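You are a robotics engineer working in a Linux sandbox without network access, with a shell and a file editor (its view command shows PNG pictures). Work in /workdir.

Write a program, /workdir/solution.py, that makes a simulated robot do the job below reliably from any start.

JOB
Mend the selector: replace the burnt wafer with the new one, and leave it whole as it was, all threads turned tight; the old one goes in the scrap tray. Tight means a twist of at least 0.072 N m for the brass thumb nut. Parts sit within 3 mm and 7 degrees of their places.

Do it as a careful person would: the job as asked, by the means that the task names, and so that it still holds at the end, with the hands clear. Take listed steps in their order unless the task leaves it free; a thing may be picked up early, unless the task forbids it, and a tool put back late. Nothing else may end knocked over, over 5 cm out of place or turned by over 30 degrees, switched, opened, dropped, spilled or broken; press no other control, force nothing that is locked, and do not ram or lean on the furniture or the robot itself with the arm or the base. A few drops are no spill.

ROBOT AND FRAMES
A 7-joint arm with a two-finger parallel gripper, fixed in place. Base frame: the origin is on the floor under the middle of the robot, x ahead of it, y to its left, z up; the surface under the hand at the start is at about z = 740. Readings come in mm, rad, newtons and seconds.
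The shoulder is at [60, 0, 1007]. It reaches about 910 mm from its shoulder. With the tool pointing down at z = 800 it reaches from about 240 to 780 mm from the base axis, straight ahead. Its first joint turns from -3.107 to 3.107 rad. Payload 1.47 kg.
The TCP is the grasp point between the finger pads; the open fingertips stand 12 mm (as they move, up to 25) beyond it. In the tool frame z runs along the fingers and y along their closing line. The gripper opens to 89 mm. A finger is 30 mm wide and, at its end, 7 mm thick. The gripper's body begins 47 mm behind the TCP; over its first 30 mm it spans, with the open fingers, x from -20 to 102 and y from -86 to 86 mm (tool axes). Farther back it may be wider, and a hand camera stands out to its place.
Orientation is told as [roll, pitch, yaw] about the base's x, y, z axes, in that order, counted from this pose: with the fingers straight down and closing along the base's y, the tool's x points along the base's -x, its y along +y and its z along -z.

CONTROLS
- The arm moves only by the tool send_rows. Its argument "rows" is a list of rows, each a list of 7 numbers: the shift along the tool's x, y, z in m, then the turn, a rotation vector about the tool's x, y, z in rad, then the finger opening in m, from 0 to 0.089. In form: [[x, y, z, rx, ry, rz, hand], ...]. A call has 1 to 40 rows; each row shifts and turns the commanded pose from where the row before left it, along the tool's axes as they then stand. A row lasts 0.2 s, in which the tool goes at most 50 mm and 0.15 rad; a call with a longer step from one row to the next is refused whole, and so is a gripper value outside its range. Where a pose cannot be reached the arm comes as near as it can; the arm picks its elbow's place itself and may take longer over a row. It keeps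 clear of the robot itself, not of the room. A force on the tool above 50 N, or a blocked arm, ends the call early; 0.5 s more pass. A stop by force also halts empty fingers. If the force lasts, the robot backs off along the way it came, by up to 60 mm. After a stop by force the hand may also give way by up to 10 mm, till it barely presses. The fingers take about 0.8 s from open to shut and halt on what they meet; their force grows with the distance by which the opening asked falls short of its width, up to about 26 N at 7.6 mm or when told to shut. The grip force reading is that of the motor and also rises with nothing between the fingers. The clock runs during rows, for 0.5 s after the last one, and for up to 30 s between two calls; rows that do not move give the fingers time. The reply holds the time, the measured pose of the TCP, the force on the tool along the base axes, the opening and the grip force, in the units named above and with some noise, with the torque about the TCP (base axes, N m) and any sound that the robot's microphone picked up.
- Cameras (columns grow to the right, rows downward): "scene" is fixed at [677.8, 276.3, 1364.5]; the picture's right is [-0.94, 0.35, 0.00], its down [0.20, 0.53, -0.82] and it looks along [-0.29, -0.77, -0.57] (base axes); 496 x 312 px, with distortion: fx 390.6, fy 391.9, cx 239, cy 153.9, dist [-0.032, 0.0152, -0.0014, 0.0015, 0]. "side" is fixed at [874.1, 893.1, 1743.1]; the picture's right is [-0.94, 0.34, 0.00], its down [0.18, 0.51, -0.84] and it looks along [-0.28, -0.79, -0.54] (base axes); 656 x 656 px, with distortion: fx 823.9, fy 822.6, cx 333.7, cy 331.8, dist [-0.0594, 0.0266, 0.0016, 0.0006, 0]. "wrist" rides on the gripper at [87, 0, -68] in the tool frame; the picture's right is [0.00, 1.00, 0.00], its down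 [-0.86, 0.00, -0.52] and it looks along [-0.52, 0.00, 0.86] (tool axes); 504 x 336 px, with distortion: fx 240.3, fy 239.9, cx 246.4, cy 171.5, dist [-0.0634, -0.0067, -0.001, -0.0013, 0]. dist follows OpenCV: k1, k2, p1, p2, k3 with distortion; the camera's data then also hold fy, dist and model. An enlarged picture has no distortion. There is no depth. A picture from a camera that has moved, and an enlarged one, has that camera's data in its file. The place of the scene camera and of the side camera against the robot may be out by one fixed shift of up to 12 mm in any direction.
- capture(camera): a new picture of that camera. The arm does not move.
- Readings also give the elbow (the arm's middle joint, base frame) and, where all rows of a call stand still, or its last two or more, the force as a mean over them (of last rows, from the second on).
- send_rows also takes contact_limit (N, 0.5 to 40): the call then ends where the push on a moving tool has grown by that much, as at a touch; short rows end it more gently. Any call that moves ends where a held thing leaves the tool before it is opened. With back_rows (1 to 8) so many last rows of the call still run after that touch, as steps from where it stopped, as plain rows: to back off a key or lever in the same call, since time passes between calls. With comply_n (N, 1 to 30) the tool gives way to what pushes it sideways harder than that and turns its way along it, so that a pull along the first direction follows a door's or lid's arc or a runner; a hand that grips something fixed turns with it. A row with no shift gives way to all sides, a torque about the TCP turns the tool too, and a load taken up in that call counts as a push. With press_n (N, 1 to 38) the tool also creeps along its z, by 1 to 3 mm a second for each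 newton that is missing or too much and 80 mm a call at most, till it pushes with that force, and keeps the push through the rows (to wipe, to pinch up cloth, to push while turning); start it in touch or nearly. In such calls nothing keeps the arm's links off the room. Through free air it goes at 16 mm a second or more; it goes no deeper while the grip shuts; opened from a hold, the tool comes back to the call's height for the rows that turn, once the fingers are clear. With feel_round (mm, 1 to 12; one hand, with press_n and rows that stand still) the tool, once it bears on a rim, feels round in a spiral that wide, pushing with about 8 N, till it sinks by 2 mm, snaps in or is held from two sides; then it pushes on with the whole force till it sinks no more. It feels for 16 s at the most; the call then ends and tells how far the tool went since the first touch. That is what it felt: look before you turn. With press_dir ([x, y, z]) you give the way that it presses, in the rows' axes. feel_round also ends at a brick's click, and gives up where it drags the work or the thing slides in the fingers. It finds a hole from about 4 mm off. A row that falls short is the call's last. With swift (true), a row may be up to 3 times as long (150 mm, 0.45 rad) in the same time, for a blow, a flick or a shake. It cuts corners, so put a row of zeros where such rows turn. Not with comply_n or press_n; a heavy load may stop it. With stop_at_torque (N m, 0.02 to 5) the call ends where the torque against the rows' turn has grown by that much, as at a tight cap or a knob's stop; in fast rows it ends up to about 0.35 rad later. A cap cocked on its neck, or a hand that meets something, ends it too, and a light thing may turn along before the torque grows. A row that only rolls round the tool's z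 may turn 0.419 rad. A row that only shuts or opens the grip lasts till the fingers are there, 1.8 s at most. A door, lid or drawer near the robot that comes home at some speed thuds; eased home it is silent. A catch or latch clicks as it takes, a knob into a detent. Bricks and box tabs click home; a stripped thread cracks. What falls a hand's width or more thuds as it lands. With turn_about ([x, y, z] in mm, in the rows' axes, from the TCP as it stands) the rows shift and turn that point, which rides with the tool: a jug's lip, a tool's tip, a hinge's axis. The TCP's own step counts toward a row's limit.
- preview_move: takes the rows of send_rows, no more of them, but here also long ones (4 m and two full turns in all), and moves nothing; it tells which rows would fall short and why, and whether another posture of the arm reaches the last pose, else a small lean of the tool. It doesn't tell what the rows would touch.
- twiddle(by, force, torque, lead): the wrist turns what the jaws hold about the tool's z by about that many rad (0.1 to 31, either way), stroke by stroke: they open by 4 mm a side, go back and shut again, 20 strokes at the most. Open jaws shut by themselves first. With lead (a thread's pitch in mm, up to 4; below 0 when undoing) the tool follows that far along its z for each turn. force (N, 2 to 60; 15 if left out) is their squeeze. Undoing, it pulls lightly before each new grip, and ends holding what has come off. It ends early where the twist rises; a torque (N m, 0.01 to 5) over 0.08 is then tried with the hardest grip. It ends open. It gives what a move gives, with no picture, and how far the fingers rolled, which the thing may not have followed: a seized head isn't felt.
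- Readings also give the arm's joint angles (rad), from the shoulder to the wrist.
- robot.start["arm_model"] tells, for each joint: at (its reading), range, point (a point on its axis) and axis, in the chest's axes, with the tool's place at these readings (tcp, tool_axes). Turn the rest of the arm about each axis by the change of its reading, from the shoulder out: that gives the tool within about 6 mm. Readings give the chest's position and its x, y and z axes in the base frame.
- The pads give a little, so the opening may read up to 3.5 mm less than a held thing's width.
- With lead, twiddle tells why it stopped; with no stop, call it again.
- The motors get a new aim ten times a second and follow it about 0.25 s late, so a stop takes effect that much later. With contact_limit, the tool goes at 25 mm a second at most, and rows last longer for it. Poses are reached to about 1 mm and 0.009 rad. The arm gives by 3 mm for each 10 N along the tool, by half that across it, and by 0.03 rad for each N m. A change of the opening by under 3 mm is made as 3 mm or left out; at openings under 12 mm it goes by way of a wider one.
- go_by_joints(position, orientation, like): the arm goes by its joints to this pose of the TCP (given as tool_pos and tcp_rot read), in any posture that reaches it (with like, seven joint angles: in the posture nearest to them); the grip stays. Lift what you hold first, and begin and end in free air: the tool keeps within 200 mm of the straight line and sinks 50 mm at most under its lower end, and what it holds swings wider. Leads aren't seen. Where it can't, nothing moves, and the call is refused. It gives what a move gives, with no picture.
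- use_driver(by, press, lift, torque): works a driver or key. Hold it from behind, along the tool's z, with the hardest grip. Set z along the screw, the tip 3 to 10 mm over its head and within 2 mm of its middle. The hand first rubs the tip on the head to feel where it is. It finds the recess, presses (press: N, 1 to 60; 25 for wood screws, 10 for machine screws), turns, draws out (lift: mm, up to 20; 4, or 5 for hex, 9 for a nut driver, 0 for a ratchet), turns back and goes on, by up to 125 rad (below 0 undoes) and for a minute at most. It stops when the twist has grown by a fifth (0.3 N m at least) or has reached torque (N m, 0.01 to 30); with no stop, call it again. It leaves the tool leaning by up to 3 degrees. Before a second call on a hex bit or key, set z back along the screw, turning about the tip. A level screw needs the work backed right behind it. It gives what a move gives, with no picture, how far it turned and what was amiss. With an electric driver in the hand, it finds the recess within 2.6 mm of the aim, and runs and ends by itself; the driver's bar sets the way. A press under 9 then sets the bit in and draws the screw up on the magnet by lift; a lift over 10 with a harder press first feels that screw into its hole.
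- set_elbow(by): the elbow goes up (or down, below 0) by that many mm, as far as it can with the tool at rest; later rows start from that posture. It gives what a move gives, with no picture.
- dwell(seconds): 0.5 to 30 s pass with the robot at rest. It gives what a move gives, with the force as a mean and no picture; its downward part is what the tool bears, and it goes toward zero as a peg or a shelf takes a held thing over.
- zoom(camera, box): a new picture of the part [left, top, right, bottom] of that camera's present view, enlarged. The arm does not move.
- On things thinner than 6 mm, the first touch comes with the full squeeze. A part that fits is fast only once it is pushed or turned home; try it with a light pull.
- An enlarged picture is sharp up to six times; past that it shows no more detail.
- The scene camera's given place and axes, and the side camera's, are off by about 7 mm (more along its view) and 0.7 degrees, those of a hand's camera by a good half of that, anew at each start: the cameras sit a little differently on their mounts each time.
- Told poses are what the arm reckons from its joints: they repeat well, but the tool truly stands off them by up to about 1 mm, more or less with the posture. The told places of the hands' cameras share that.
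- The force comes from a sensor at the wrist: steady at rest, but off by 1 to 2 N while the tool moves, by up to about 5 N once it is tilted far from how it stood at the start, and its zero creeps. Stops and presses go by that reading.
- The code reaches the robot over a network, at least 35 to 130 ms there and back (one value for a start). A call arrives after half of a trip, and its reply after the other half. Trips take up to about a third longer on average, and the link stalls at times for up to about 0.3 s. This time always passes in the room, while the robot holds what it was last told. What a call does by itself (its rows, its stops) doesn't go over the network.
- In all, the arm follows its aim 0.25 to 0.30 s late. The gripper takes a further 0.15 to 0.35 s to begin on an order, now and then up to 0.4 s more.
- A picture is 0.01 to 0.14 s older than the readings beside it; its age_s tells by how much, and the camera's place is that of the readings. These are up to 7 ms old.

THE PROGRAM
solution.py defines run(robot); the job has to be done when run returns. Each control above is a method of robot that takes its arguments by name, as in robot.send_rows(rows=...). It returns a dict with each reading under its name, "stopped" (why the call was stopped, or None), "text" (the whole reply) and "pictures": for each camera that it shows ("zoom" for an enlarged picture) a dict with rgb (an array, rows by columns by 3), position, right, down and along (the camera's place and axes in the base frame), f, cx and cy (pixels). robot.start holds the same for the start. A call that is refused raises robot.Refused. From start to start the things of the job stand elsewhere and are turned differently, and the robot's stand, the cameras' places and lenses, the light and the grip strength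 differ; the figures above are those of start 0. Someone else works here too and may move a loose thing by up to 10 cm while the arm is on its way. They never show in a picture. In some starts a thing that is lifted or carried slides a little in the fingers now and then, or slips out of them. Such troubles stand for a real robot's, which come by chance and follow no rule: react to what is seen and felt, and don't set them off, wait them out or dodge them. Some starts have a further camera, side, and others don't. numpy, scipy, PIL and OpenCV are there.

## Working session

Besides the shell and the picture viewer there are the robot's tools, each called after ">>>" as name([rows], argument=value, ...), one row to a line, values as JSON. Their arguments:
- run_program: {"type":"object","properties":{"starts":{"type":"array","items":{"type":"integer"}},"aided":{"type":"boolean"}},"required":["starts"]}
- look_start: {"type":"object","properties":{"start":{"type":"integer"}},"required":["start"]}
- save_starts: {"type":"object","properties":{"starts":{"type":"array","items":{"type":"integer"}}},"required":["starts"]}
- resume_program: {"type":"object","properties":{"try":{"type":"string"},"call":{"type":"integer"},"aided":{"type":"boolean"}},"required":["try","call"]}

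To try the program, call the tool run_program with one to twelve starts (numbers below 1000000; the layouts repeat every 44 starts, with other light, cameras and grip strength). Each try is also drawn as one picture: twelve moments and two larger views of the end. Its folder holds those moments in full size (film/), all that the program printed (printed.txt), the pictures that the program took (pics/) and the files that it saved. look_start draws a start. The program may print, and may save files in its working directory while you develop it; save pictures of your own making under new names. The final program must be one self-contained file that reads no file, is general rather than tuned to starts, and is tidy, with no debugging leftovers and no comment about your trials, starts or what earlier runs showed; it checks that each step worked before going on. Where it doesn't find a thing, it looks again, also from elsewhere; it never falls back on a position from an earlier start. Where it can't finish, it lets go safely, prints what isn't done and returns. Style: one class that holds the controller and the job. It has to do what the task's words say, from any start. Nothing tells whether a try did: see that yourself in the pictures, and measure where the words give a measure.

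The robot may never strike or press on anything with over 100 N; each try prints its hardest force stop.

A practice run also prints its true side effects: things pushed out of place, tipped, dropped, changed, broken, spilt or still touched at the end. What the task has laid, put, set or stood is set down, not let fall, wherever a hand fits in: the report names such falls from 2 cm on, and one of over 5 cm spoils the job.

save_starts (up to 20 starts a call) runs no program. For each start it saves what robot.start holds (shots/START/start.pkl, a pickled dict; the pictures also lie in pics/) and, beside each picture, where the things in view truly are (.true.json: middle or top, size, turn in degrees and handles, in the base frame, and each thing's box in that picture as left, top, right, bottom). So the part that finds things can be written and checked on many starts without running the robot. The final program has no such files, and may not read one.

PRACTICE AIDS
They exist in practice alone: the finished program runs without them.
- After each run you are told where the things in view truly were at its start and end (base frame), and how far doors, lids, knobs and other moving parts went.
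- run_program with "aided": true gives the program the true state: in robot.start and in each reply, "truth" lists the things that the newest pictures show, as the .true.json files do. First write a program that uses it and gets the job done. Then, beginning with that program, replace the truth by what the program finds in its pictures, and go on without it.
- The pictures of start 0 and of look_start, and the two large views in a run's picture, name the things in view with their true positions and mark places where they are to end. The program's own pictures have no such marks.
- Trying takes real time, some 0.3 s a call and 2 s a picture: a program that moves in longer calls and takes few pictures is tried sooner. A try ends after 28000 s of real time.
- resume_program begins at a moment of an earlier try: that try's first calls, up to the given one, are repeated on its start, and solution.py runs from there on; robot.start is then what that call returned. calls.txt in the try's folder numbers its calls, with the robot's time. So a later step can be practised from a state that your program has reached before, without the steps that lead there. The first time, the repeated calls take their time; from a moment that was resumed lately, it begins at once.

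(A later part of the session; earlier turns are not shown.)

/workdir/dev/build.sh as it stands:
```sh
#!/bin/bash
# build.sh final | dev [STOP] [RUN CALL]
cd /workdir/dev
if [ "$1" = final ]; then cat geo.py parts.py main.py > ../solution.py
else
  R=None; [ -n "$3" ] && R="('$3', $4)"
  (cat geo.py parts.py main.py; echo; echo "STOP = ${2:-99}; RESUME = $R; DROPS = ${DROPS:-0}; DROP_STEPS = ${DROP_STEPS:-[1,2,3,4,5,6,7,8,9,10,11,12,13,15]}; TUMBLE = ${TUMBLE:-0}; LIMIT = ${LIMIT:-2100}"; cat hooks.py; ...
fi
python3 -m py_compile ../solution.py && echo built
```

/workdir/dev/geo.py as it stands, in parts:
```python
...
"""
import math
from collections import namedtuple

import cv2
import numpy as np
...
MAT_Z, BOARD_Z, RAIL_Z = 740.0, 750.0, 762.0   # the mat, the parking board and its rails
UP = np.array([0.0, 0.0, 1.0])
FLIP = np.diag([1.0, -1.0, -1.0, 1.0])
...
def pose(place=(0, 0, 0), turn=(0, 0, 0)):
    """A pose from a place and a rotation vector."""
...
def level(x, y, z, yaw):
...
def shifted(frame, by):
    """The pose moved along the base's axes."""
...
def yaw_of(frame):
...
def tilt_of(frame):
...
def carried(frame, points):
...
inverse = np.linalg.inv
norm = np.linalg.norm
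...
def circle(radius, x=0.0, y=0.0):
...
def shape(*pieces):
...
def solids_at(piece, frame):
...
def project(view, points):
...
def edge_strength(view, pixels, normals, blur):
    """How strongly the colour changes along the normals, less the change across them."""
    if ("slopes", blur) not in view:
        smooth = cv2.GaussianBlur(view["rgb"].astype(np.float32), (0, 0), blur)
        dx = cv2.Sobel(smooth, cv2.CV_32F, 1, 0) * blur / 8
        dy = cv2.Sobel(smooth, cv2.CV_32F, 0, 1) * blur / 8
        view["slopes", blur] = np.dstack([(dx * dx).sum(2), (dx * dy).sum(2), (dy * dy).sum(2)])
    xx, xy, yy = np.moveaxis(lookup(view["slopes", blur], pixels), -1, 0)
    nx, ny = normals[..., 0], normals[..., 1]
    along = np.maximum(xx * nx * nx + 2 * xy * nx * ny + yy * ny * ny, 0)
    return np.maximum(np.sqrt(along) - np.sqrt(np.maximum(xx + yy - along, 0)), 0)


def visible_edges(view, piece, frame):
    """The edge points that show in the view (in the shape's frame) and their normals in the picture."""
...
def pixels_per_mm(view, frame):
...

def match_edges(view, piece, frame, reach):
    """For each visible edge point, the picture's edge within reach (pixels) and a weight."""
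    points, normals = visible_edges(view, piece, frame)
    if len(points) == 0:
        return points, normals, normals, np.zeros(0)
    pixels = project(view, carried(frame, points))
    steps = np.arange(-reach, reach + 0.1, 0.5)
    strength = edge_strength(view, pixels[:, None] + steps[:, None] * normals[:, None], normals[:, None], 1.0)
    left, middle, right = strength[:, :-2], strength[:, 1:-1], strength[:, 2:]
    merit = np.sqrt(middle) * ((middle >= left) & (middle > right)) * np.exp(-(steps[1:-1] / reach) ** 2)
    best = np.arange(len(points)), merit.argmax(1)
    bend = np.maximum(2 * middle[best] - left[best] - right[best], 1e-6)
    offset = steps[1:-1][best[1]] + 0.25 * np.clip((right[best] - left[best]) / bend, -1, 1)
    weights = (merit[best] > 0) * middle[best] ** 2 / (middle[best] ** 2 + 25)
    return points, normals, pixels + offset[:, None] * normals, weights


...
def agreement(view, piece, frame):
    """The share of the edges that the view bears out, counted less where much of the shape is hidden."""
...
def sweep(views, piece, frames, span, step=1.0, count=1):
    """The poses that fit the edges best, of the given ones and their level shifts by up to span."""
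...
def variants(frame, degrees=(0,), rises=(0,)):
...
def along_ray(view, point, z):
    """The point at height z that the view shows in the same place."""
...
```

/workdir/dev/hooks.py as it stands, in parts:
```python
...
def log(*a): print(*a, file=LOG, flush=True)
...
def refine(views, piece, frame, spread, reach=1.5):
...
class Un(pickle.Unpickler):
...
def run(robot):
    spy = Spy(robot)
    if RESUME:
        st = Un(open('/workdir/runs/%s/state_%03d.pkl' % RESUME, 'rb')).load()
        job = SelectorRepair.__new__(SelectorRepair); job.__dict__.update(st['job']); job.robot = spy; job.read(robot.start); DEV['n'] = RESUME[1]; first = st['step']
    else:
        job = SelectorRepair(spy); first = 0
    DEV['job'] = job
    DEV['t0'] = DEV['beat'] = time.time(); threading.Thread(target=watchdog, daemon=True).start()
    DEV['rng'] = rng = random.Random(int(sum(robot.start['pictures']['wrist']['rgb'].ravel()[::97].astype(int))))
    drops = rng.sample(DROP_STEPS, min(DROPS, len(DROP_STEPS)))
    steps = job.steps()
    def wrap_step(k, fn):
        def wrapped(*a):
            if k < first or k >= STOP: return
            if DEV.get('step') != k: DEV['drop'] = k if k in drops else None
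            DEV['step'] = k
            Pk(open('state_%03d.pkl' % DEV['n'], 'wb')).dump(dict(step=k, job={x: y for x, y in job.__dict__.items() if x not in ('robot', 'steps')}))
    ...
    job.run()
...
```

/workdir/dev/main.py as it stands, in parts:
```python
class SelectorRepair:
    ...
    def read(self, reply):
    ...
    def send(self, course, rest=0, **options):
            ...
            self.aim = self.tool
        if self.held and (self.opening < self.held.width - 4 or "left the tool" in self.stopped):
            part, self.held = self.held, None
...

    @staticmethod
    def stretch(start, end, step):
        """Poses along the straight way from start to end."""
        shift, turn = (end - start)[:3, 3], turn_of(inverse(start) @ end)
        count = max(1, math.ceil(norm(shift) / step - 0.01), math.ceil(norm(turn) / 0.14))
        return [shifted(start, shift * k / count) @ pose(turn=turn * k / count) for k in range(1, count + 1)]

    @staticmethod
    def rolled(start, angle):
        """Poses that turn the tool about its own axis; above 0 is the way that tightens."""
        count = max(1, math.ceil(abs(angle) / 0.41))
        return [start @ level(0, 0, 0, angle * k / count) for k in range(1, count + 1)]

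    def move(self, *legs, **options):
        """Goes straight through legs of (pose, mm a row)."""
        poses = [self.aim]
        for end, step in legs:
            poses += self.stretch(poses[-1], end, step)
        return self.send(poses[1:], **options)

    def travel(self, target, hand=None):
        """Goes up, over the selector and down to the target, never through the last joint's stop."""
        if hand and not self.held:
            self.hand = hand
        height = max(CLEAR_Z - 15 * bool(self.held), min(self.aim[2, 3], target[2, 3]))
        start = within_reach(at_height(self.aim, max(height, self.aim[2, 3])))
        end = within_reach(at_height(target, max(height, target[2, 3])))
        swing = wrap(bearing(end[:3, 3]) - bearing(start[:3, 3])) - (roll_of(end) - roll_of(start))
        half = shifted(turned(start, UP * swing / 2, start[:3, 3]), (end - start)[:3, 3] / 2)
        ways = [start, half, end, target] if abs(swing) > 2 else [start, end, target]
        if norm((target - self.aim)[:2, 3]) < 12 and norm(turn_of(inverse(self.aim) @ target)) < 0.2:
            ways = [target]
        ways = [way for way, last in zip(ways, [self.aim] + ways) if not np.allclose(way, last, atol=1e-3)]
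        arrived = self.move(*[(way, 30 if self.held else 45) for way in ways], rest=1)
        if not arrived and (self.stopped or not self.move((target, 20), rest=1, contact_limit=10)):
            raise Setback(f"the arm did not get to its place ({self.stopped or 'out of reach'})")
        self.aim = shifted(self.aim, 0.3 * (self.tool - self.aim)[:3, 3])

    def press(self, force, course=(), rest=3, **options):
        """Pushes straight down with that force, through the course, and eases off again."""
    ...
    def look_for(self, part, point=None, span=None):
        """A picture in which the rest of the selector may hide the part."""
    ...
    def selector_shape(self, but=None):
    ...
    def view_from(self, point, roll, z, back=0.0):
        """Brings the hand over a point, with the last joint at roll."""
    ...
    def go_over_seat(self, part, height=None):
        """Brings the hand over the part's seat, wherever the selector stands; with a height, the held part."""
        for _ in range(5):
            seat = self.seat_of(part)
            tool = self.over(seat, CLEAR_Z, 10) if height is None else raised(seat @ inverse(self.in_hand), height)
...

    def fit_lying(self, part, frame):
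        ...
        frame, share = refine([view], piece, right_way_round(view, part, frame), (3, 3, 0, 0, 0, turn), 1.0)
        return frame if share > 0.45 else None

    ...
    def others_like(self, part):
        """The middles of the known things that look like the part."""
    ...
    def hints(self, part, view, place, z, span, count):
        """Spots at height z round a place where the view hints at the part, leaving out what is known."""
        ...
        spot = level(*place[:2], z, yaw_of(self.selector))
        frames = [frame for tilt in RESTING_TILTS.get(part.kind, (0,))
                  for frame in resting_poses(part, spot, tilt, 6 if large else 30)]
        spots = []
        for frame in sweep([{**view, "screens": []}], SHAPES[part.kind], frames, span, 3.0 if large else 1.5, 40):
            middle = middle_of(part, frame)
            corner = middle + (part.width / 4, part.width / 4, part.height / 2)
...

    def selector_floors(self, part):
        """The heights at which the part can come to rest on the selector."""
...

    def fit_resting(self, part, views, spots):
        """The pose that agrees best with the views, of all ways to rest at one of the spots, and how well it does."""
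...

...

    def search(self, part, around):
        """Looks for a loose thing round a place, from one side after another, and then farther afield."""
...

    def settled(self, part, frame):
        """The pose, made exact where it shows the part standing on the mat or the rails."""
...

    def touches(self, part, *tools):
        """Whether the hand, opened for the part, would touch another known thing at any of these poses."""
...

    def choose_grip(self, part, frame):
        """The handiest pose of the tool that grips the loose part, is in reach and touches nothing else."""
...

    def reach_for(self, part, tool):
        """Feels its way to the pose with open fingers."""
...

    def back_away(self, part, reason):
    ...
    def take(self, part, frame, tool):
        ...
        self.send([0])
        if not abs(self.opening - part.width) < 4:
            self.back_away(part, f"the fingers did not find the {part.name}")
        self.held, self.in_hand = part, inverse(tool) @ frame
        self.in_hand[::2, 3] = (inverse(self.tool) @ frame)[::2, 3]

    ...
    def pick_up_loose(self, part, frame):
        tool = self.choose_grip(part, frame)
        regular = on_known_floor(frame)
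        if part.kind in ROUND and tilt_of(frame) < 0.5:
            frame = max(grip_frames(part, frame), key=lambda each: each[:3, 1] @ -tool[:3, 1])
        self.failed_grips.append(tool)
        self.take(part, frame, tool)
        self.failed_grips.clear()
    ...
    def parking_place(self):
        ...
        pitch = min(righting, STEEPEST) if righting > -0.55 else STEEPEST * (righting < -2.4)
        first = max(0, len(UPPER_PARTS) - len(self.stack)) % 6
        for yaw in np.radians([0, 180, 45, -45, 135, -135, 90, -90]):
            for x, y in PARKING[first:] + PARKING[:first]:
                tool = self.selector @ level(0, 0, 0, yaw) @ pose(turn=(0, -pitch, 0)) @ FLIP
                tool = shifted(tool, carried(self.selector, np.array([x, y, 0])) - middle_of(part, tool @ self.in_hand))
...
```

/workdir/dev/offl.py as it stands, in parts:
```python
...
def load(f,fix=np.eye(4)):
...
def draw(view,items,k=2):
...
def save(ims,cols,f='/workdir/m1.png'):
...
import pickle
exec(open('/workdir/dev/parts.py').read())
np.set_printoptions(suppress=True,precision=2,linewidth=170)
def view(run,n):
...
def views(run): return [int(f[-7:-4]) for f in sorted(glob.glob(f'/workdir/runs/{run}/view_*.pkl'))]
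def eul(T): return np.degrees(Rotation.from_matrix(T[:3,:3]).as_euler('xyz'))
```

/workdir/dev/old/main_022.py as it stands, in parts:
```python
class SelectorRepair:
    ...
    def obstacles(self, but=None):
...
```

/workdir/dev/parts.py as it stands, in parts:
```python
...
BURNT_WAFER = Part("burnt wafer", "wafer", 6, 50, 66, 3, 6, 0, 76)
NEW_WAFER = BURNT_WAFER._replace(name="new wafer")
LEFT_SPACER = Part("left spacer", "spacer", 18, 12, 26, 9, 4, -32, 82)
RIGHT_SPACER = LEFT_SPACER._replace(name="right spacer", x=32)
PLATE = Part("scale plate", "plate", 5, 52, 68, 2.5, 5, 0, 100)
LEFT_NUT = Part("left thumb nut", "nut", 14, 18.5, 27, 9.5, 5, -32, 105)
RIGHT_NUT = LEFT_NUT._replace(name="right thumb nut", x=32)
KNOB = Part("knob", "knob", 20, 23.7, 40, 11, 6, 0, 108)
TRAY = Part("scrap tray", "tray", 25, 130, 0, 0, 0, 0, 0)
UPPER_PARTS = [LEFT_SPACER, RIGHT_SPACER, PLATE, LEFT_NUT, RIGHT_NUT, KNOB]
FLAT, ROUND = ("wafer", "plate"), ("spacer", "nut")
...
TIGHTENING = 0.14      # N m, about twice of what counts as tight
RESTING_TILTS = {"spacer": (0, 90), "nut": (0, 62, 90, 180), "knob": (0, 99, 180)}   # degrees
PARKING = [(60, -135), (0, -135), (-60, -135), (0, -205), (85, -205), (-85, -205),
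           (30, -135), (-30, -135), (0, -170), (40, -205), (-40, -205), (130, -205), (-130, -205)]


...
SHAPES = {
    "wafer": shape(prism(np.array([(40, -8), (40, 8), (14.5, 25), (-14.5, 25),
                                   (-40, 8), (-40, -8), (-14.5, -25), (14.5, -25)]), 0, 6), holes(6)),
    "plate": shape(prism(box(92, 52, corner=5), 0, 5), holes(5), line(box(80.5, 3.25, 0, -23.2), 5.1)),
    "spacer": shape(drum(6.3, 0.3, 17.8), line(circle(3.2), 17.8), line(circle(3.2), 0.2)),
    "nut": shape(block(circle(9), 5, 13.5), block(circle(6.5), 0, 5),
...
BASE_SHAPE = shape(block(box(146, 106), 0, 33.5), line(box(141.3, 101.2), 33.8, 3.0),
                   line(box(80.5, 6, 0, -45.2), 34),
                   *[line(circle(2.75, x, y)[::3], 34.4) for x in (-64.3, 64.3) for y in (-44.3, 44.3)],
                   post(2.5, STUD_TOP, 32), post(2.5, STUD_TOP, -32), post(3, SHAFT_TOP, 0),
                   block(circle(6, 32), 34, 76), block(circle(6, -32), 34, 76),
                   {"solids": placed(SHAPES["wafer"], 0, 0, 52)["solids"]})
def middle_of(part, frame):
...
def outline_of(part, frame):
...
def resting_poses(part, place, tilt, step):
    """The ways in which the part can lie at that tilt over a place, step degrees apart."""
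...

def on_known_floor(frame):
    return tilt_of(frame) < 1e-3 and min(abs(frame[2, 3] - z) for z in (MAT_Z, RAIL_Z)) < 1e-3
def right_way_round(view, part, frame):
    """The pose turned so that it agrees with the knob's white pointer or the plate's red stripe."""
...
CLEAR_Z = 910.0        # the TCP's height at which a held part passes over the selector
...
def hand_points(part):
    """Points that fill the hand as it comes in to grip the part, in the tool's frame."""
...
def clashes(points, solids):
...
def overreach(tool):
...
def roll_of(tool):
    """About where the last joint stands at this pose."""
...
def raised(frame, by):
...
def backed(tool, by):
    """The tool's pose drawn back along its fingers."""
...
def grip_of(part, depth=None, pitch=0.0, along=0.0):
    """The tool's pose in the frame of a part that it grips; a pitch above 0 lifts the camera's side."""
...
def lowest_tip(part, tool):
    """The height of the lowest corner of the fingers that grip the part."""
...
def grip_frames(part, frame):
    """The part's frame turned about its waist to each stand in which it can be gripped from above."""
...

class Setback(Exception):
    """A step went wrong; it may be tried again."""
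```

View /workdir/m1.png

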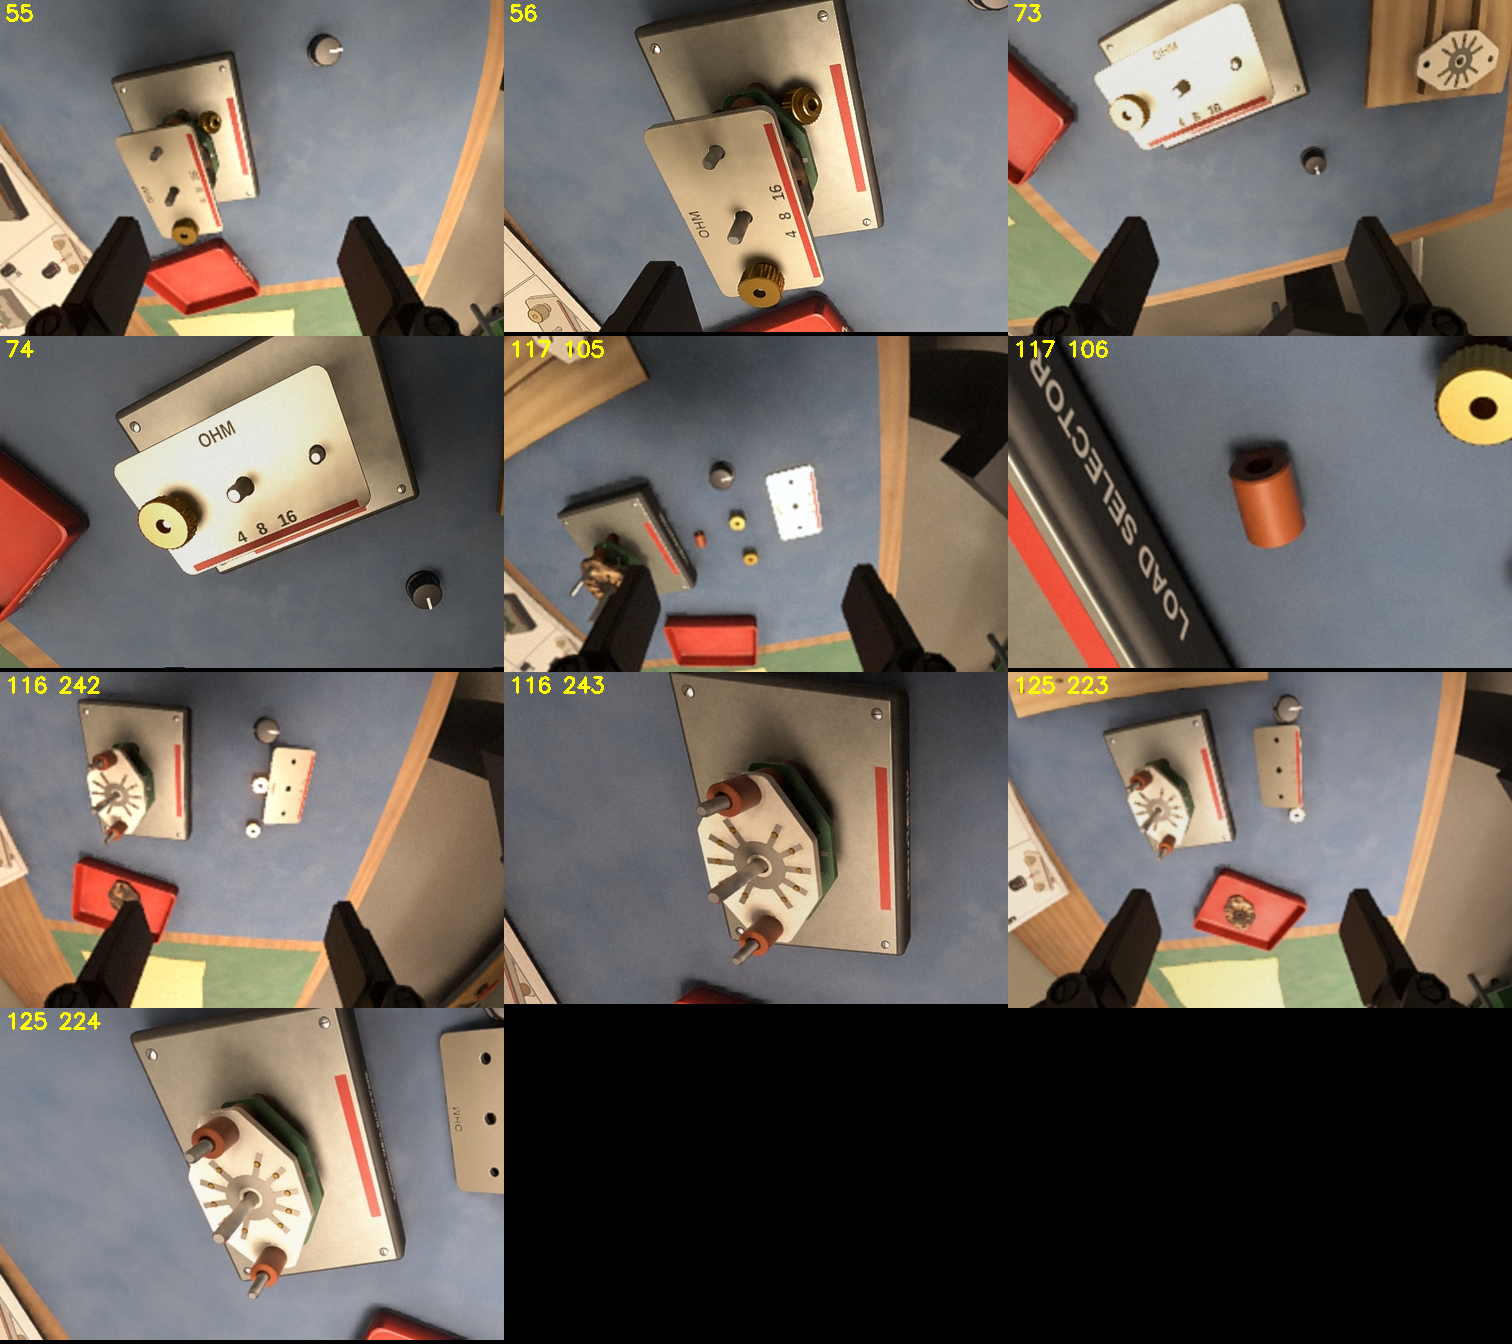

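```bash
cd /workdir/dev; mkdir -p old/v26; cp geo.py parts.py main.py hooks.py old/v26/
python3 - <<'E'
import re
def sub(f,a,b,n=1):
    s=open(f).read(); assert s.count(a)>=1,(f,a); open(f,'w').write(s.replace(a,b) if n==0 else s.replace(a,b,n))
# geo
sub('geo.py','import math\nfrom collections import namedtuple\n','import math\nfrom collections import namedtuple\nfrom itertools import product\n')
sub('geo.py','''np.dstack([(dx * dx).sum(2), (dx * dy).sum(2), (dy * dy).sum(2)])
''','''np.dstack([(dx * dx).sum(2), (dx * dy).sum(2), (dy * dy).sum(2)]) * view.get("mask", 1)
''')
sub('geo.py','''def match_edges(''','''def without_edges(view, piece, frame):
    """The view, with nothing hidden, but blind to the edges of a known shape."""
    bare = {key: value for key, value in view.items() if isinstance(key, str)} | {"screens": []}
    mask = np.ones(view["rgb"].shape[:2], np.float32)
    for pixel in project(bare, carried(frame, visible_edges(bare, piece, frame)[0])):
        cv2.circle(mask, pixel.round().astype(int).tolist(), round(2.2 * pixels_per_mm(view, frame)), 0, -1)
    return {**bare, "mask": mask[..., None]}


def match_edges(''')
# parts
sub('parts.py','''"nut": (0, 62, 90, 180)''','''"nut": (0, 53, 90, 130, 180)''')
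sub('parts.py','''PARKING = [(60, -135), (0, -135), (-60, -135), (0, -205), (85, -205), (-85, -205),
           (30, -135), (-30, -135), (0, -170), (40, -205), (-40, -205), (130, -205), (-130, -205)]
''','''# Places on the mat, such that no part is carried over one that already lies there.
PARKING = {KNOB: (-85, -215), RIGHT_NUT: (100, -215), LEFT_NUT: (-80, -150), PLATE: (10, -190),
           RIGHT_SPACER: (40, -125), LEFT_SPACER: (-25, -125)}
SPARE_PARKING = [(x, y) for y in (-150, -200, -125, -240) for x in (10, -30, 50, -70, 90, -140)]
''')
sub('parts.py','''def on_known_floor(''','''def leaning_poses(part, frame, turns):
    """A flat part tipped by each of the turns (degrees about its x and y), with its lowest edge on its floor."""
    middle = pose(part.height / 2 * UP)
    poses = [each @ middle @ pose(turn=np.radians([*turn, 0])) @ inverse(middle)
             for turn in turns for each in variants(frame, (-5, 0, 5))]
    return [raised(each, frame[2, 3] - outline_of(part, each)[:, 2].min()) for each in poses]


def on_known_floor(''')
sub('parts.py','''class Setback(''','''def grips_of(part, frame):
    """Poses of the tool that grip a loose part, the handiest first. A toppled part may also be taken askew."""
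    floor = outline_of(part, frame)[:, 2].min() - 10 * (part.kind in FLAT and frame[2, 3] > RAIL_Z - 2)
    toppled = part.kind not in FLAT and tilt_of(frame) >= 0.5
    square = grip_frames(part, frame)
    askew = [each for stand in square[:2] for each in variants(stand, (15, -15, 90, 30, -30, 75, -75, 50, -50))]
    for stands, deepest in product((square, askew) if toppled else (square,), (part.depth, 1.5)):
        for pitch, along, stand in product(np.radians([0, 10, 20, 30, 45, 60, -10, -20]),
                                           (10, 6, 13, 0, -6, -12) if toppled else (0, 4, -4, 8, -8, 12, -12), stands):
            room = lowest_tip(part, stand @ grip_of(part, 0, pitch, along)) - floor - 0.4
            depth = min(deepest, room / math.cos(pitch))
            if depth > 1:
                yield stand @ grip_of(part, depth, pitch, along)


class Setback(''')
# main
sub('main.py','''(self.opening < self.held.width - 4 or''','''(self.opening < 0.55 * self.held.width or''')
sub('main.py','''for tilt in RESTING_TILTS.get(part.kind, (0,))
                  for frame in resting_poses(part, spot, tilt, 6 if large else 30)]
        spots = []
        for frame in sweep([{**view, "screens": []}], SHAPES[part.kind], frames, span, 3.0 if large else 1.5, 40):
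''','''for tilt in RESTING_TILTS.get(part.kind, (0,))[:3]
                  for frame in resting_poses(part, spot, tilt, 6 if large else 30)]
        fresh, spots = without_edges(view, self.selector_shape(part), self.selector), []
        for frame in sweep([fresh], SHAPES[part.kind], frames, span, 3.0 if large else 1.5, 40):
''')
s=open('main.py').read()
a=s.index('    def fit_resting('); b=s.index('    def search(')
s=s[:a]+'''    @staticmethod
    def best_fit(part, views, frames, floor):
        """The pose near one of the given ones that agrees best with the views, and how well it does."""
        piece = SHAPES[part.kind]
        flat_view = len(views) == 1 and part.kind not in RESTING_TILTS and tilt_of(frames[0]) < 0.01
        frame = right_way_round(views[-1], part, sweep(views, piece, frames, 9)[0])
        frame = refine(views, piece, frame, (3, 3, 0, 0, 0, 0.1) if flat_view else (2, 2, 2, 0.1, 0.1, 0.1), 1.0)[0]
        shares = [agreement(view, piece, frame) for view in views]
        off_floor = abs(outline_of(part, frame)[:, 2].min() - floor) * (len(views) - 1)
        return frame, (min(shares) + np.mean(shares)) / 2 - 0.015 * off_floor

    def fit_resting(self, part, views, spots):
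        """The pose that agrees best with the views, of all ways to rest at one of the spots, and how well it does."""
        step = 15 if part.width < 30 else 4
        fits = [self.best_fit(part, views, resting_poses(part, spot, tilt, step), spot[2, 3])
                for spot in spots for tilt in RESTING_TILTS.get(part.kind, (0,))]
        if part.kind in FLAT and max(share for _, share in fits) < 0.7:
            for spot in spots:
                flat = sweep(views[:1], SHAPES[part.kind], resting_poses(part, spot, 0, step), 9)[0]
                for turns in LEANINGS:
                    frames = [shifted(each, along_ray(views[0], middle_of(part, flat), middle[2]) - middle)
                              for each in leaning_poses(part, flat, turns) for middle in [middle_of(part, each)]]
                    fits.append(self.best_fit(part, views, frames, spot[2, 3]))
        return max(fits, key=lambda fit: fit[1])

    def confirm(self, part, first, frame):
        """Looks at a likely part from another side. Returns the pose that both views agree on, or None."""
        middle, seen_from = middle_of(part, frame), roll_of(first["tool"])
        self.view_from(middle, seen_from - math.copysign(1.3, seen_from), max(CLEAR_Z, middle[2] + 90))
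        second = self.look_for(part, middle, max(90, 2 * part.width + 20))
        floors = [z for z in [MAT_Z, BOARD_Z, RAIL_Z] + self.selector_floors(part) if abs(z - middle[2]) < 36]
        spots = [level(*along_ray(first, middle, z + part.height / 2)[:2], z, yaw_of(self.selector)) for z in floors]
        frame, share = self.fit_resting(part, [first, second], spots or [frame])
        middle = middle_of(part, frame)
        known = any(norm(middle - other) < 10 for other in self.others_like(part))
        in_base = clashes((middle - 3 * UP)[None], solids_at(BASE_SHAPE, self.selector)[:1])
        return frame if share > 0.34 and not (known or in_base) else None

'''+s[b:]
a=s.index('    def touches('); b=s.index('    def reach_for(')
s=s[:a]+'''    def obstacles(self, part):
        """The solids of the mat and of all known things but the part."""
        solids = [np.array([[0, 0, 1, 1 - MAT_Z]])] + solids_at(self.selector_shape(part), self.selector)
        return solids + [solid for other, frame in self.lying.items() if other != part
                         for solid in solids_at(SHAPES[other.kind], frame)]

    def touches(self, part, tool):
        """Whether the hand, opened for the part, would touch anything else at this pose."""
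        return clashes(carried(tool, hand_points(part)), self.obstacles(part))

    def first_free(self, part, tools):
        """The first of the poses that has not failed yet and to which the hand, opened for the part, can get."""
        points, solids = hand_points(part), self.obstacles(part)
        for tool in tools:
            way_in = [backed(tool, by) for by in (0, 15, 30, 45)] + [raised(backed(tool, 45), 30)]
            if (overreach(way_in[3]) < 0 and overreach(tool) < 0 and abs(roll_of(tool)) < 2.85
                    and not any(norm((tool - failed)[:3] * (8, 8, 8, 1)) < 5 for failed in self.failed_grips)
                    and not any(clashes(carried(each, points), solids) for each in way_in)):
                self.failed_grips.append(tool)
                return tool
        return None

    def way_out(self, part, frame):
        """The level shift that takes a loose part well away from the other things, towards the free mat."""
        others = np.vstack([carried(self.selector, np.vstack(BASE_SHAPE["edges"])[:, :3])]
                           + [outline_of(other, each) for other, each in self.lying.items() if other != part])
        outline, free = outline_of(part, frame)[::4], carried(self.selector, np.array([*PARKING[PLATE], 0]))

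        def merit(shift):
            rooms = [norm((outline[:, None] + shift * k - others)[..., :2], axis=2).min() for k in (0.2, 0.4, 0.7, 1)]
            return np.minimum(rooms, 40).mean() - 0.1 * norm(outline.mean(0) + shift - free)

        length = 90 if frame[2, 3] > MAT_Z + 30 else 50
        return max((length * each[:3, 0] for each in variants(self.selector, range(0, 360, 15))), key=merit)

    def draw_clear(self, part, frame):
        """Sets the shut fingertips on a part that cannot be gripped where it lies, and draws it out."""
        way, shut = self.way_out(part, frame), part._replace(width=0, gap=2, waist=0)
        tool = self.first_free(shut, (
            level(*(middle_of(part, frame) + x * frame[:3, 0] + rise * UP), yaw_of(self.selector) + yaw)
            @ grip_of(shut, 0, pitch, 15 * bool(pitch))
            for x, pitch, rise, yaw in product((0, 25, -25) if part.kind in FLAT else (0,), (0, 0.35, 0.7, 1.0),
                                               range(5, 30, 6), np.radians(range(0, 360, 15)))))
        if tool is None:
            raise Setback(f"the {part.name} lies where the fingers cannot get to it")
        self.reach_for(shut, raised(tool, 3))
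        self.move((raised(tool, -15), 1), contact_limit=2.5)
        self.press(DRAGGING, self.stretch(self.aim, shifted(self.aim, way), 3))
        self.move((backed(self.aim, 45), 10))
        self.lying[part] = shifted(frame, way)

'''+s[b:]
s=s.replace('''        if not abs(self.opening - part.width) < 4:
            self.back_away(part, f"the fingers did not find the {part.name}")
''','''        askew = abs(tool[:3, 1] @ frame[:3, 2]) > 0.2
        if not (abs(self.opening - part.width) < 4 or askew and 0.55 * part.width < self.opening < part.gap - 3):
            self.back_away(part, f"the fingers did not find the {part.name}")
''')
s=s.replace('''        tool = self.choose_grip(part, frame)
        regular''','''        tool = self.first_free(part, grips_of(part, frame))
        if tool is None:
            self.draw_clear(part, frame)
            raise Setback(f"the {part.name} lay where it could not be gripped")
        regular''')
s=s.replace('''        self.failed_grips.append(tool)
        self.take(part, frame, tool)''','''        self.take(part, frame, tool)''')
s=s.replace('''        first = max(0, len(UPPER_PARTS) - len(self.stack)) % 6
        for yaw in np.radians([0, 180, 45, -45, 135, -135, 90, -90]):
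            for x, y in PARKING[first:] + PARKING[:first]:
''','''        pitch *= abs(self.in_hand[1, 2]) < 0.6
        for yaw in np.radians([0, 180, 45, -45, 135, -135, 90, -90]):
            for x, y in [PARKING.get(part, PARKING[PLATE])] + SPARE_PARKING:
''')
s=s.replace("        for _ in range(5):\n            try:","        for _ in range(8):\n            try:")
open('main.py','w').write(s)
sub('parts.py','''# Places on the mat''','''LEANINGS = [[(side * x, side * y) for x, y in turns] for side in (1, -1)
            for turns in ([(12, 0), (22, 0), (32, 0)], [(45, 0), (60, 0), (75, 0)], [(0, 10), (0, 18), (0, 26)],
                          [(14, 10), (28, 10)], [(14, -10), (28, -10)])]
# Places on the mat''')
sub('parts.py','''RESTING_TILTS = ''','''DRAGGING = 5.0         # N, the push with which the fingertips draw a part along
RESTING_TILTS = ''')
E
cat > t14.py <<'E'
from offl import *
import time,sys
exec(open('/workdir/dev/main.py').read())
PARTS = {p.name: p for p in [NEW_WAFER, BURNT_WAFER, TRAY] + UPPER_PARTS}
def job(v):
    j=SelectorRepair.__new__(SelectorRepair); j.selector=v['selector']; j.lying={PARTS[n]:f for n,f in v['lying']}
    j.stack=([BURNT_WAFER if 'burnt wafer' not in dict(v['lying']) else NEW_WAFER]+UPPER_PARTS)[:v['stack']]; j.failed_grips=[]; j.view_from=lambda *a:None
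    return j
def centre(v,z):
    d=v['pose'][:3,:3]@np.array([(251.5-v['cx'])/v['f'],(167.5-v['cy'])/v['f'],1]); return v['pose'][:3,3]+d*(z-v['pose'][2,3])/d[2]
def show(j,part,f): return '%s tilt %.0f'%(np.round(carried(inverse(j.selector),middle_of(part,f)),1),np.degrees(tilt_of(f)))
def rel(j,T): T=inverse(j.selector)@T; return '%s %s'%(np.round(T[:3,3]),np.round(eul(T@FLIP)))
def V(run,n):
    v=view(run,n); j=job(v); v['screens']+=solids_at(j.selector_shape(),j.selector); return v,j
E
cat > t15.py <<'E'
from t14 import *
# hints on the lid
for n in (56,74):
    v,j=V('026_start121',n); t=time.time()
    print(n,[np.round((inverse(j.selector)@s)[:2,3]).tolist() for s in j.hints(RIGHT_NUT,v,j.selector[:3,3],MAT_Z+34,72,4)],time.time()-t)
# grips
def tryg(run,n,part,fr):
    v,j=V(run,n); fr=fr(j) if callable(fr) else j.lying[part]; t=time.time()
    tool=j.first_free(part,grips_of(part,fr))
    print(run,part.name,show(j,part,fr),'->',None if tool is None else (rel(j,tool),'roll %.2f skew %.2f'%(roll_of(tool),tool[:3,1]@fr[:3,2])),'%.1fs'%(time.time()-t),'way',np.round(j.selector[:3,:3].T@j.way_out(part,fr)))
tryg('026_start117',views('026_start117')[-1],RIGHT_SPACER,None)
tryg('026_start123',views('026_start123')[-1],RIGHT_NUT,None)
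tryg('026_start126',views('026_start126')[-1],PLATE,None)
tryg('026_start124',views('026_start124')[-1],PLATE,None)
for k in range(0,12,2): tryg('026_start121',56,RIGHT_NUT,lambda j:resting_poses(RIGHT_NUT,j.selector@pose((25,-27,34)),130,30)[k])
for run,lo in (('026_start116',240),('026_start125',221),('026_start124',210)):
    print(run,[(n,view(run,n)['where']) for n in views(run) if lo<n<lo+17])
E
python3 t15.py
```

```text
56 [[24.0, -27.0], [-8.0, -50.0], [18.0, -50.0], [35.0, -50.0]] 0.6754915714263916
74 [[-4.0, 47.0], [-57.0, 45.0], [-88.0, -7.0], [-34.0, 47.0]] 0.645958662033081
026_start117 right spacer [-15.  -81.2   6.2] tilt 90 -> ('[-10. -90.  27.] [  0.   0. -60.]', 'roll 2.55 skew -0.77') 0.1s way [ 48. -13.   0.]
026_start123 right thumb nut [-169.2 -166.     8.5] tilt 53 -> ('[-181. -166.   34.] [  0.   0. 179.]', 'roll -1.29 skew 0.00') 0.4s way [ 25. -43.   0.]
026_start126 scale plate [   2.6 -100.9    2.5] tilt 0 -> None 0.0s way [ -0. -50.   0.]
026_start124 scale plate [   0.1 -179.4    2.5] tilt 0 -> None 0.2s way [ -0. -50.   0.]
026_start121 right thumb nut [ 25.  -27.   45.2] tilt 130 -> ('[ 27. -43.  62.] [ -0.  10. -75.]', 'roll 2.69 skew 0.74') 0.6s way [-23. -87.   0.]
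026_start121 right thumb nut [ 25.  -27.   45.2] tilt 130 -> ('[ 29. -43.  62.] [  0. -10. 110.]', 'roll -0.54 skew -0.59') 0.4s way [-23. -87.   0.]
026_start121 right thumb nut [ 25.  -27.   45.2] tilt 130 -> ('[ 33. -40.  63.] [  0. -20. 120.]', 'roll -0.72 skew 0.00') 0.1s way [-23. -87.   0.]
026_start121 right thumb nut [ 25.  -27.   45.2] tilt 130 -> ('[ 30. -40.  62.] [  0.  10. -75.]', 'roll 2.69 skew -0.74') 0.5s way [-23. -87.   0.]
026_start121 right thumb nut [ 25.  -27.   45.2] tilt 130 -> None 1.2s way [-23. -87.   0.]
026_start121 right thumb nut [ 25.  -27.   45.2] tilt 130 -> ('[ 28. -41.  62.] [  0.  10. -75.]', 'roll 2.69 skew 0.20') 0.6s way [-23. -87.   0.]
026_start116 [(242, 'look_for<likely_spots<search'), (243, 'look_for<likely_spots<search'), (244, 'look_for<search<locate'), (245, 'look_for<search<locate'), (246, 'look_for<search<locate'), (247, 'look_for<search<locate'), (248, 'look_for<search<locate'), (249, 'look_for<search<locate'), (250, 'look_for<search<locate'), (252, 'look_for<confirm<search'), (254, 'look_for<likely_spots<search'), (255, 'look_for<search<locate'), (256, 'look_for<search<locate')]
026_start125 [(223, 'look_for<likely_spots<search'), (224, 'look_for<likely_spots<search'), (225, 'look_for<search<locate'), (226, 'look_for<search<locate'), (227, 'look_for<search<locate'), (228, 'look_for<search<locate'), (229, 'look_for<search<locate'), (230, 'look_for<search<locate'), (231, 'look_for<search<locate'), (233, 'look_for<confirm<search')]
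026_start124 [(212, 'look_for<likely_spots<search'), (213, 'look_for<likely_spots<search'), (214, 'look_for<search<locate'), (215, 'look_for<search<locate'), (216, 'look_for<search<locate'), (218, 'look_for<confirm<search'), (220, 'fit_lying<look_closely<locate'), (222, 'fit_lying<look_closely<locate'), (224, 'fit_lying<look_closely<locate'), (226, 'fit_lying<look_closely<locate')]
```

```bash
cd /workdir/dev; python3 - <<'E'
def sub(f,a,b):
    s=open(f).read(); assert s.count(a)==1,(f,a); open(f,'w').write(s.replace(a,b))
sub('parts.py','''    askew = [each for stand in square[:2] for each in variants(stand, (15, -15, 90, 30, -30, 75, -75, 50, -50))]
    for stands, deepest in product((square, askew) if toppled else (square,), (part.depth, 1.5)):
''','''    askew = [variants(square[0], turns) + variants(square[0], np.add(turns, 180))
             for turns in ((15, -15, 90), (30, -30, 75, -75), (50, -50)) if toppled]
    for deepest, stands in product((part.depth, 1.5), [square] + askew):
''')
E
cat > t16.py <<'E'
from t14 import *
ims=[]
for run,ns,c in (('026_start116',range(244,251),252),('026_start125',range(225,232),233),('026_start124',range(214,217),218)):
    best=None
    for n in ns:
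        v,j=V(run,n); tr=[t for t in v['truth'] if 'plate' in t['name']]
        cc=centre(v,MAT_Z+2.5)
        t=time.time(); f,q=j.fit_resting(PLATE,[v],[level(*cc[:2],MAT_Z,yaw_of(j.selector))])
        print(run,n,'single %.2f'%q,show(j,PLATE,f),'truth',tr and (np.round(carried(inverse(j.selector),np.array(tr[0]['centre']))),tr[0]['tilt']),'%.1fs'%(time.time()-t))
        if best is None or q>best[2]: best=(v,f,q)
    v,j=V(run,c); j.look_for=lambda *a:v; keep=j.fit_resting
    def fr(*a):
        o=keep(*a); print('    joint %.2f'%o[1],show(j,PLATE,o[0])); ims.extend([draw(best[0],[(SHAPES['plate'],o[0])],1),draw(v,[(SHAPES['plate'],o[0])],1)]); return o
    j.fit_resting=fr; t=time.time(); f=j.confirm(PLATE,*best[:2]); print('    %.1fs'%(time.time()-t))
    if f is not None:
        tool=j.first_free(PLATE,grips_of(PLATE,j.settled(PLATE,f))); print('   grip',None if tool is None else rel(j,tool))
save(ims,2)
E
rm -f ../m1.png; python3 t16.py; cd ../runs; for k in "wafer" "plate" "tray" "nut" "spacer" "knob"; do echo $k $(cat 02[2356]*/log.txt | grep "FIT fit_lying" | awk -v k=$k '$4==k{ if($1==p) print $0; p=$1}' | grep -o "q[01]\.[0-9]*" | sort | uniq -c | awk '{printf "%s:%s ",$2,$1}'); done
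```

```text
026_start116 244 single 0.95 [   0.1 -169.     9.2] tilt 16 truth (array([  -1., -169.,   10.]), 16) 1.0s
026_start116 245 single 0.40 [ -30.2 -167.8   15.1] tilt 18 truth (array([  -1., -169.,   10.]), 16) 1.0s
026_start116 246 single 0.95 [   0.1 -169.     8.6] tilt 16 truth (array([  -1., -169.,   10.]), 16) 1.1s
026_start116 247 single 0.46 [ -32.7 -169.6    6.8] tilt 16 truth (array([  -1., -169.,   10.]), 16) 1.0s
026_start116 248 single 0.02 [-3.  -0.6 20.1] tilt 44 truth (array([  -1., -169.,   10.]), 16) 0.4s
026_start116 249 single 0.18 [ -4.4 -13.8  21.9] tilt 28 truth (array([  -1., -169.,   10.]), 16) 0.4s
026_start116 250 single 0.19 [ -9.9 -13.8  22.6] tilt 28 truth (array([  -1., -169.,   10.]), 16) 0.4s
    joint 0.87 [  -0.1 -169.1    8.1] tilt 16
    5.1s
   grip None
026_start125 225 single 0.91 [   1.2 -119.9   14.6] tilt 26 truth (array([   1., -119.,   13.]), 26) 1.0s
026_start125 226 single 0.57 [-154.4  -61.1   21.1] tilt 47 truth (array([   1., -119.,   13.]), 26) 1.0s
026_start125 227 single 0.91 [   1.1 -119.8   14.5] tilt 26 truth (array([   1., -119.,   13.]), 26) 1.1s
026_start125 228 single 0.41 [ -34.5 -118.8    4.2] tilt 14 truth (array([   1., -119.,   13.]), 26) 1.1s
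026_start125 229 single 0.18 [-11.3 -13.7  21.8] tilt 29 truth (array([   1., -119.,   13.]), 26) 0.5s
026_start125 230 single 0.19 [ 13.2 -13.7  21.3] tilt 29 truth (array([   1., -119.,   13.]), 26) 0.4s
026_start125 231 single 0.18 [ -0.3 -13.7  21.6] tilt 29 truth (array([   1., -119.,   13.]), 26) 0.4s
    joint 0.93 [   0.7 -119.9   13.1] tilt 26
    5.1s
   grip None
026_start124 214 single 0.90 [   1.2 -179.6    2.5] tilt 0 truth (array([   0., -179.,    2.]), 0) 0.2s
026_start124 215 single 0.28 [-128.  -141.4   15.7] tilt 18 truth (array([   0., -179.,    2.]), 0) 1.0s
026_start124 216 single 0.90 [   1.2 -179.7    2.5] tilt 0 truth (array([   0., -179.,    2.]), 0) 0.2s
    joint 0.88 [   0.9 -179.9    1.3] tilt 1
    1.2s
   grip None
wafer q0.71:2 q0.73:1 q0.78:1 q0.79:1 q0.81:1 q0.82:1 q0.83:2 q0.90:1 q0.91:1 q0.92:3 q0.93:2 q0.94:1
plate q0.44:1 q0.94:10 q0.95:13 q0.96:3
tray q0.57:2 q0.64:1 q0.75:3 q0.77:1 q0.78:2 q0.79:1 q0.82:1 q0.85:1 q0.86:2 q0.90:1 q0.95:1 q0.96:1
nut q0.28:1 q0.32:1 q0.33:1 q0.38:1 q0.42:1 q0.54:1 q0.56:1 q0.57:3 q0.58:2 q0.59:6 q0.60:2 q0.61:2 q0.62:3 q0.63:2 q0.64:4 q0.65:1 q0.66:1 q0.67:3 q0.69:2 q0.70:2 q0.71:1 q0.72:1 q0.74:1
spacer q0.02:1 q0.61:1 q0.65:1 q0.68:2 q0.69:2 q0.70:1 q0.71:3 q0.72:2 q0.73:2 q0.74:6 q0.75:4 q0.76:1 q0.77:3 q0.78:2 q0.79:4 q0.80:1 q0.81:1 q0.82:2
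knob q0.60:2 q0.61:1 q0.62:3 q0.63:3 q0.64:3 q0.65:2 q0.66:3 q0.68:3 q0.69:3
```

View /workdir/m1.png

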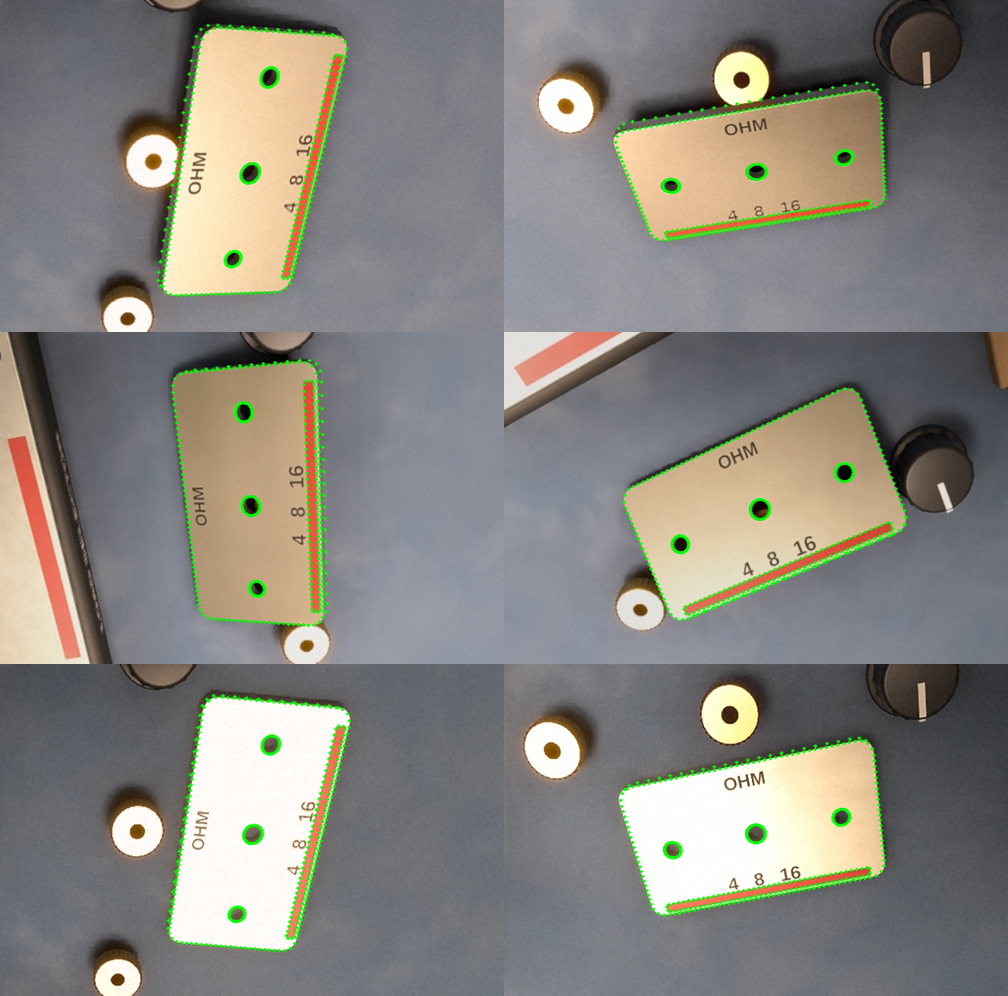

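```bash
cd /workdir/dev; python3 - <<'E'
def sub(f,a,b):
    s=open(f).read(); assert s.count(a)==1,(f,a); open(f,'w').write(s.replace(a,b))
sub('main.py','return frame if share > 0.34 and not (known or in_base) else None','return frame if share > (0.48 if part.kind in FLAT else 0.34) and not (known or in_base) else None')
sub('main.py','return frame if share > 0.45 else None','return frame if share > (0.58 if part.kind in FLAT else 0.45) else None')
sub('hooks.py','''        st = Un(open('/workdir/runs/%s/state_%03d.pkl' % RESUME, 'rb')).load()
''','''        global STOP
        sts = [(Un(open('/workdir/runs/%s/state_%03d.pkl' % r[:2], 'rb')).load(), r) for r in RESUME]
        st, res = min(sts, key=lambda s: norm(s[0]['job']['tool'][:3, 3] - robot.start['tool_pos']))
        STOP = res[2]; log('RESUMED', res)
''')
sub('hooks.py',"DEV['n'] = RESUME[1]","DEV['n'] = res[1]")
sub('build.sh','''R=None; [ -n "$3" ] && R="('$3', $4)"''','''R=${3:-None}''')
E
./build.sh dev 99 "[('026_start126',91,5),('026_start121',53,3),('026_start117',103,6),('026_start123',53,3),('026_start116',240,12),('026_start125',221,12)]"
```

```text
built
```

>>> resume_program(try="026_start126", call=91, aided=true)

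```text
start 126: the program crashed; ended at 259 s after 0 calls; force stops 0; side effects: none; picture: runs/027_start126/film.png
truly, at the start (base frame, mm): switch spacer middle [500.0, -525.0, 783.0], turned -135.0 degrees; switch spacer middle [500.0, -525.0, 807.0], turned -135.0 degrees; switch spacer middle [500.0, -525.0, 831.0], turned -135.0 degrees; green wafer middle [477.0, -548.0, 795.0], turned -135.0 degrees; new wafer middle [311.0, -640.0, 765.0], turned -157.0 degrees; scale plate middle [477.0, -548.0, 842.0], turned -135.0 degrees; brass thumb nut middle [500.0, -525.0, 852.0], turned -135.0 degrees; brass thumb nut middle [455.0, -571.0, 852.0], turned -135.0 degrees; selector knob middle [477.0, -548.0, 858.0], turned -135.0 degrees; burnt wafer middle [477.0, -548.0, 819.0], turned -135.0 degrees; scrap top [679.0, -450.0, 744.0], turned -136.0 degrees
truly, at the end (base frame, mm): switch spacer middle [500.0, -526.0, 783.0], turned -135.0 degrees; switch spacer middle [455.0, -571.0, 783.0], turned -135.0 degrees; switch spacer middle [500.0, -526.0, 807.0], turned -135.0 degrees; switch spacer middle [455.0, -571.0, 807.0], turned -135.0 degrees; switch spacer middle [499.0, -525.0, 831.0], turned -136.0 degrees; switch spacer middle [455.0, -571.0, 831.0], turned -132.0 degrees; green wafer middle [477.0, -548.0, 795.0], turned -135.0 degrees; new wafer middle [311.0, -640.0, 765.0], turned -157.0 degrees; scale plate middle [404.0, -478.0, 742.0], turned -127.0 degrees; brass thumb nut middle [424.0, -411.0, 747.0], turned -144.0 degrees; brass thumb nut middle [367.0, -439.0, 749.0], turned -136.0 degrees; selector knob middle [340.0, -495.0, 750.0], turned -135.0 degrees; burnt wafer middle [477.0, -548.0, 819.0], turned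 -135.0 degrees; scrap top [679.0, -450.0, 744.0], turned -136.0 degrees; selector base middle [477.0, -548.0, 800.0], turned -135.0 degrees; parking board middle [351.0, -732.0, 751.0], turned -157.0 degrees
Traceback (most recent call last):
  File "solution.py", line 1474, in run
    DEV['rng'] = rng = random.Random(int(sum(robot.start['pictures']['wrist']['rgb'].ravel()[::97].astype(int))))
                                             ~~~~~~~~~~~~~~~~~~~~~~~^^^^^^^^^
KeyError: 'wrist'
```

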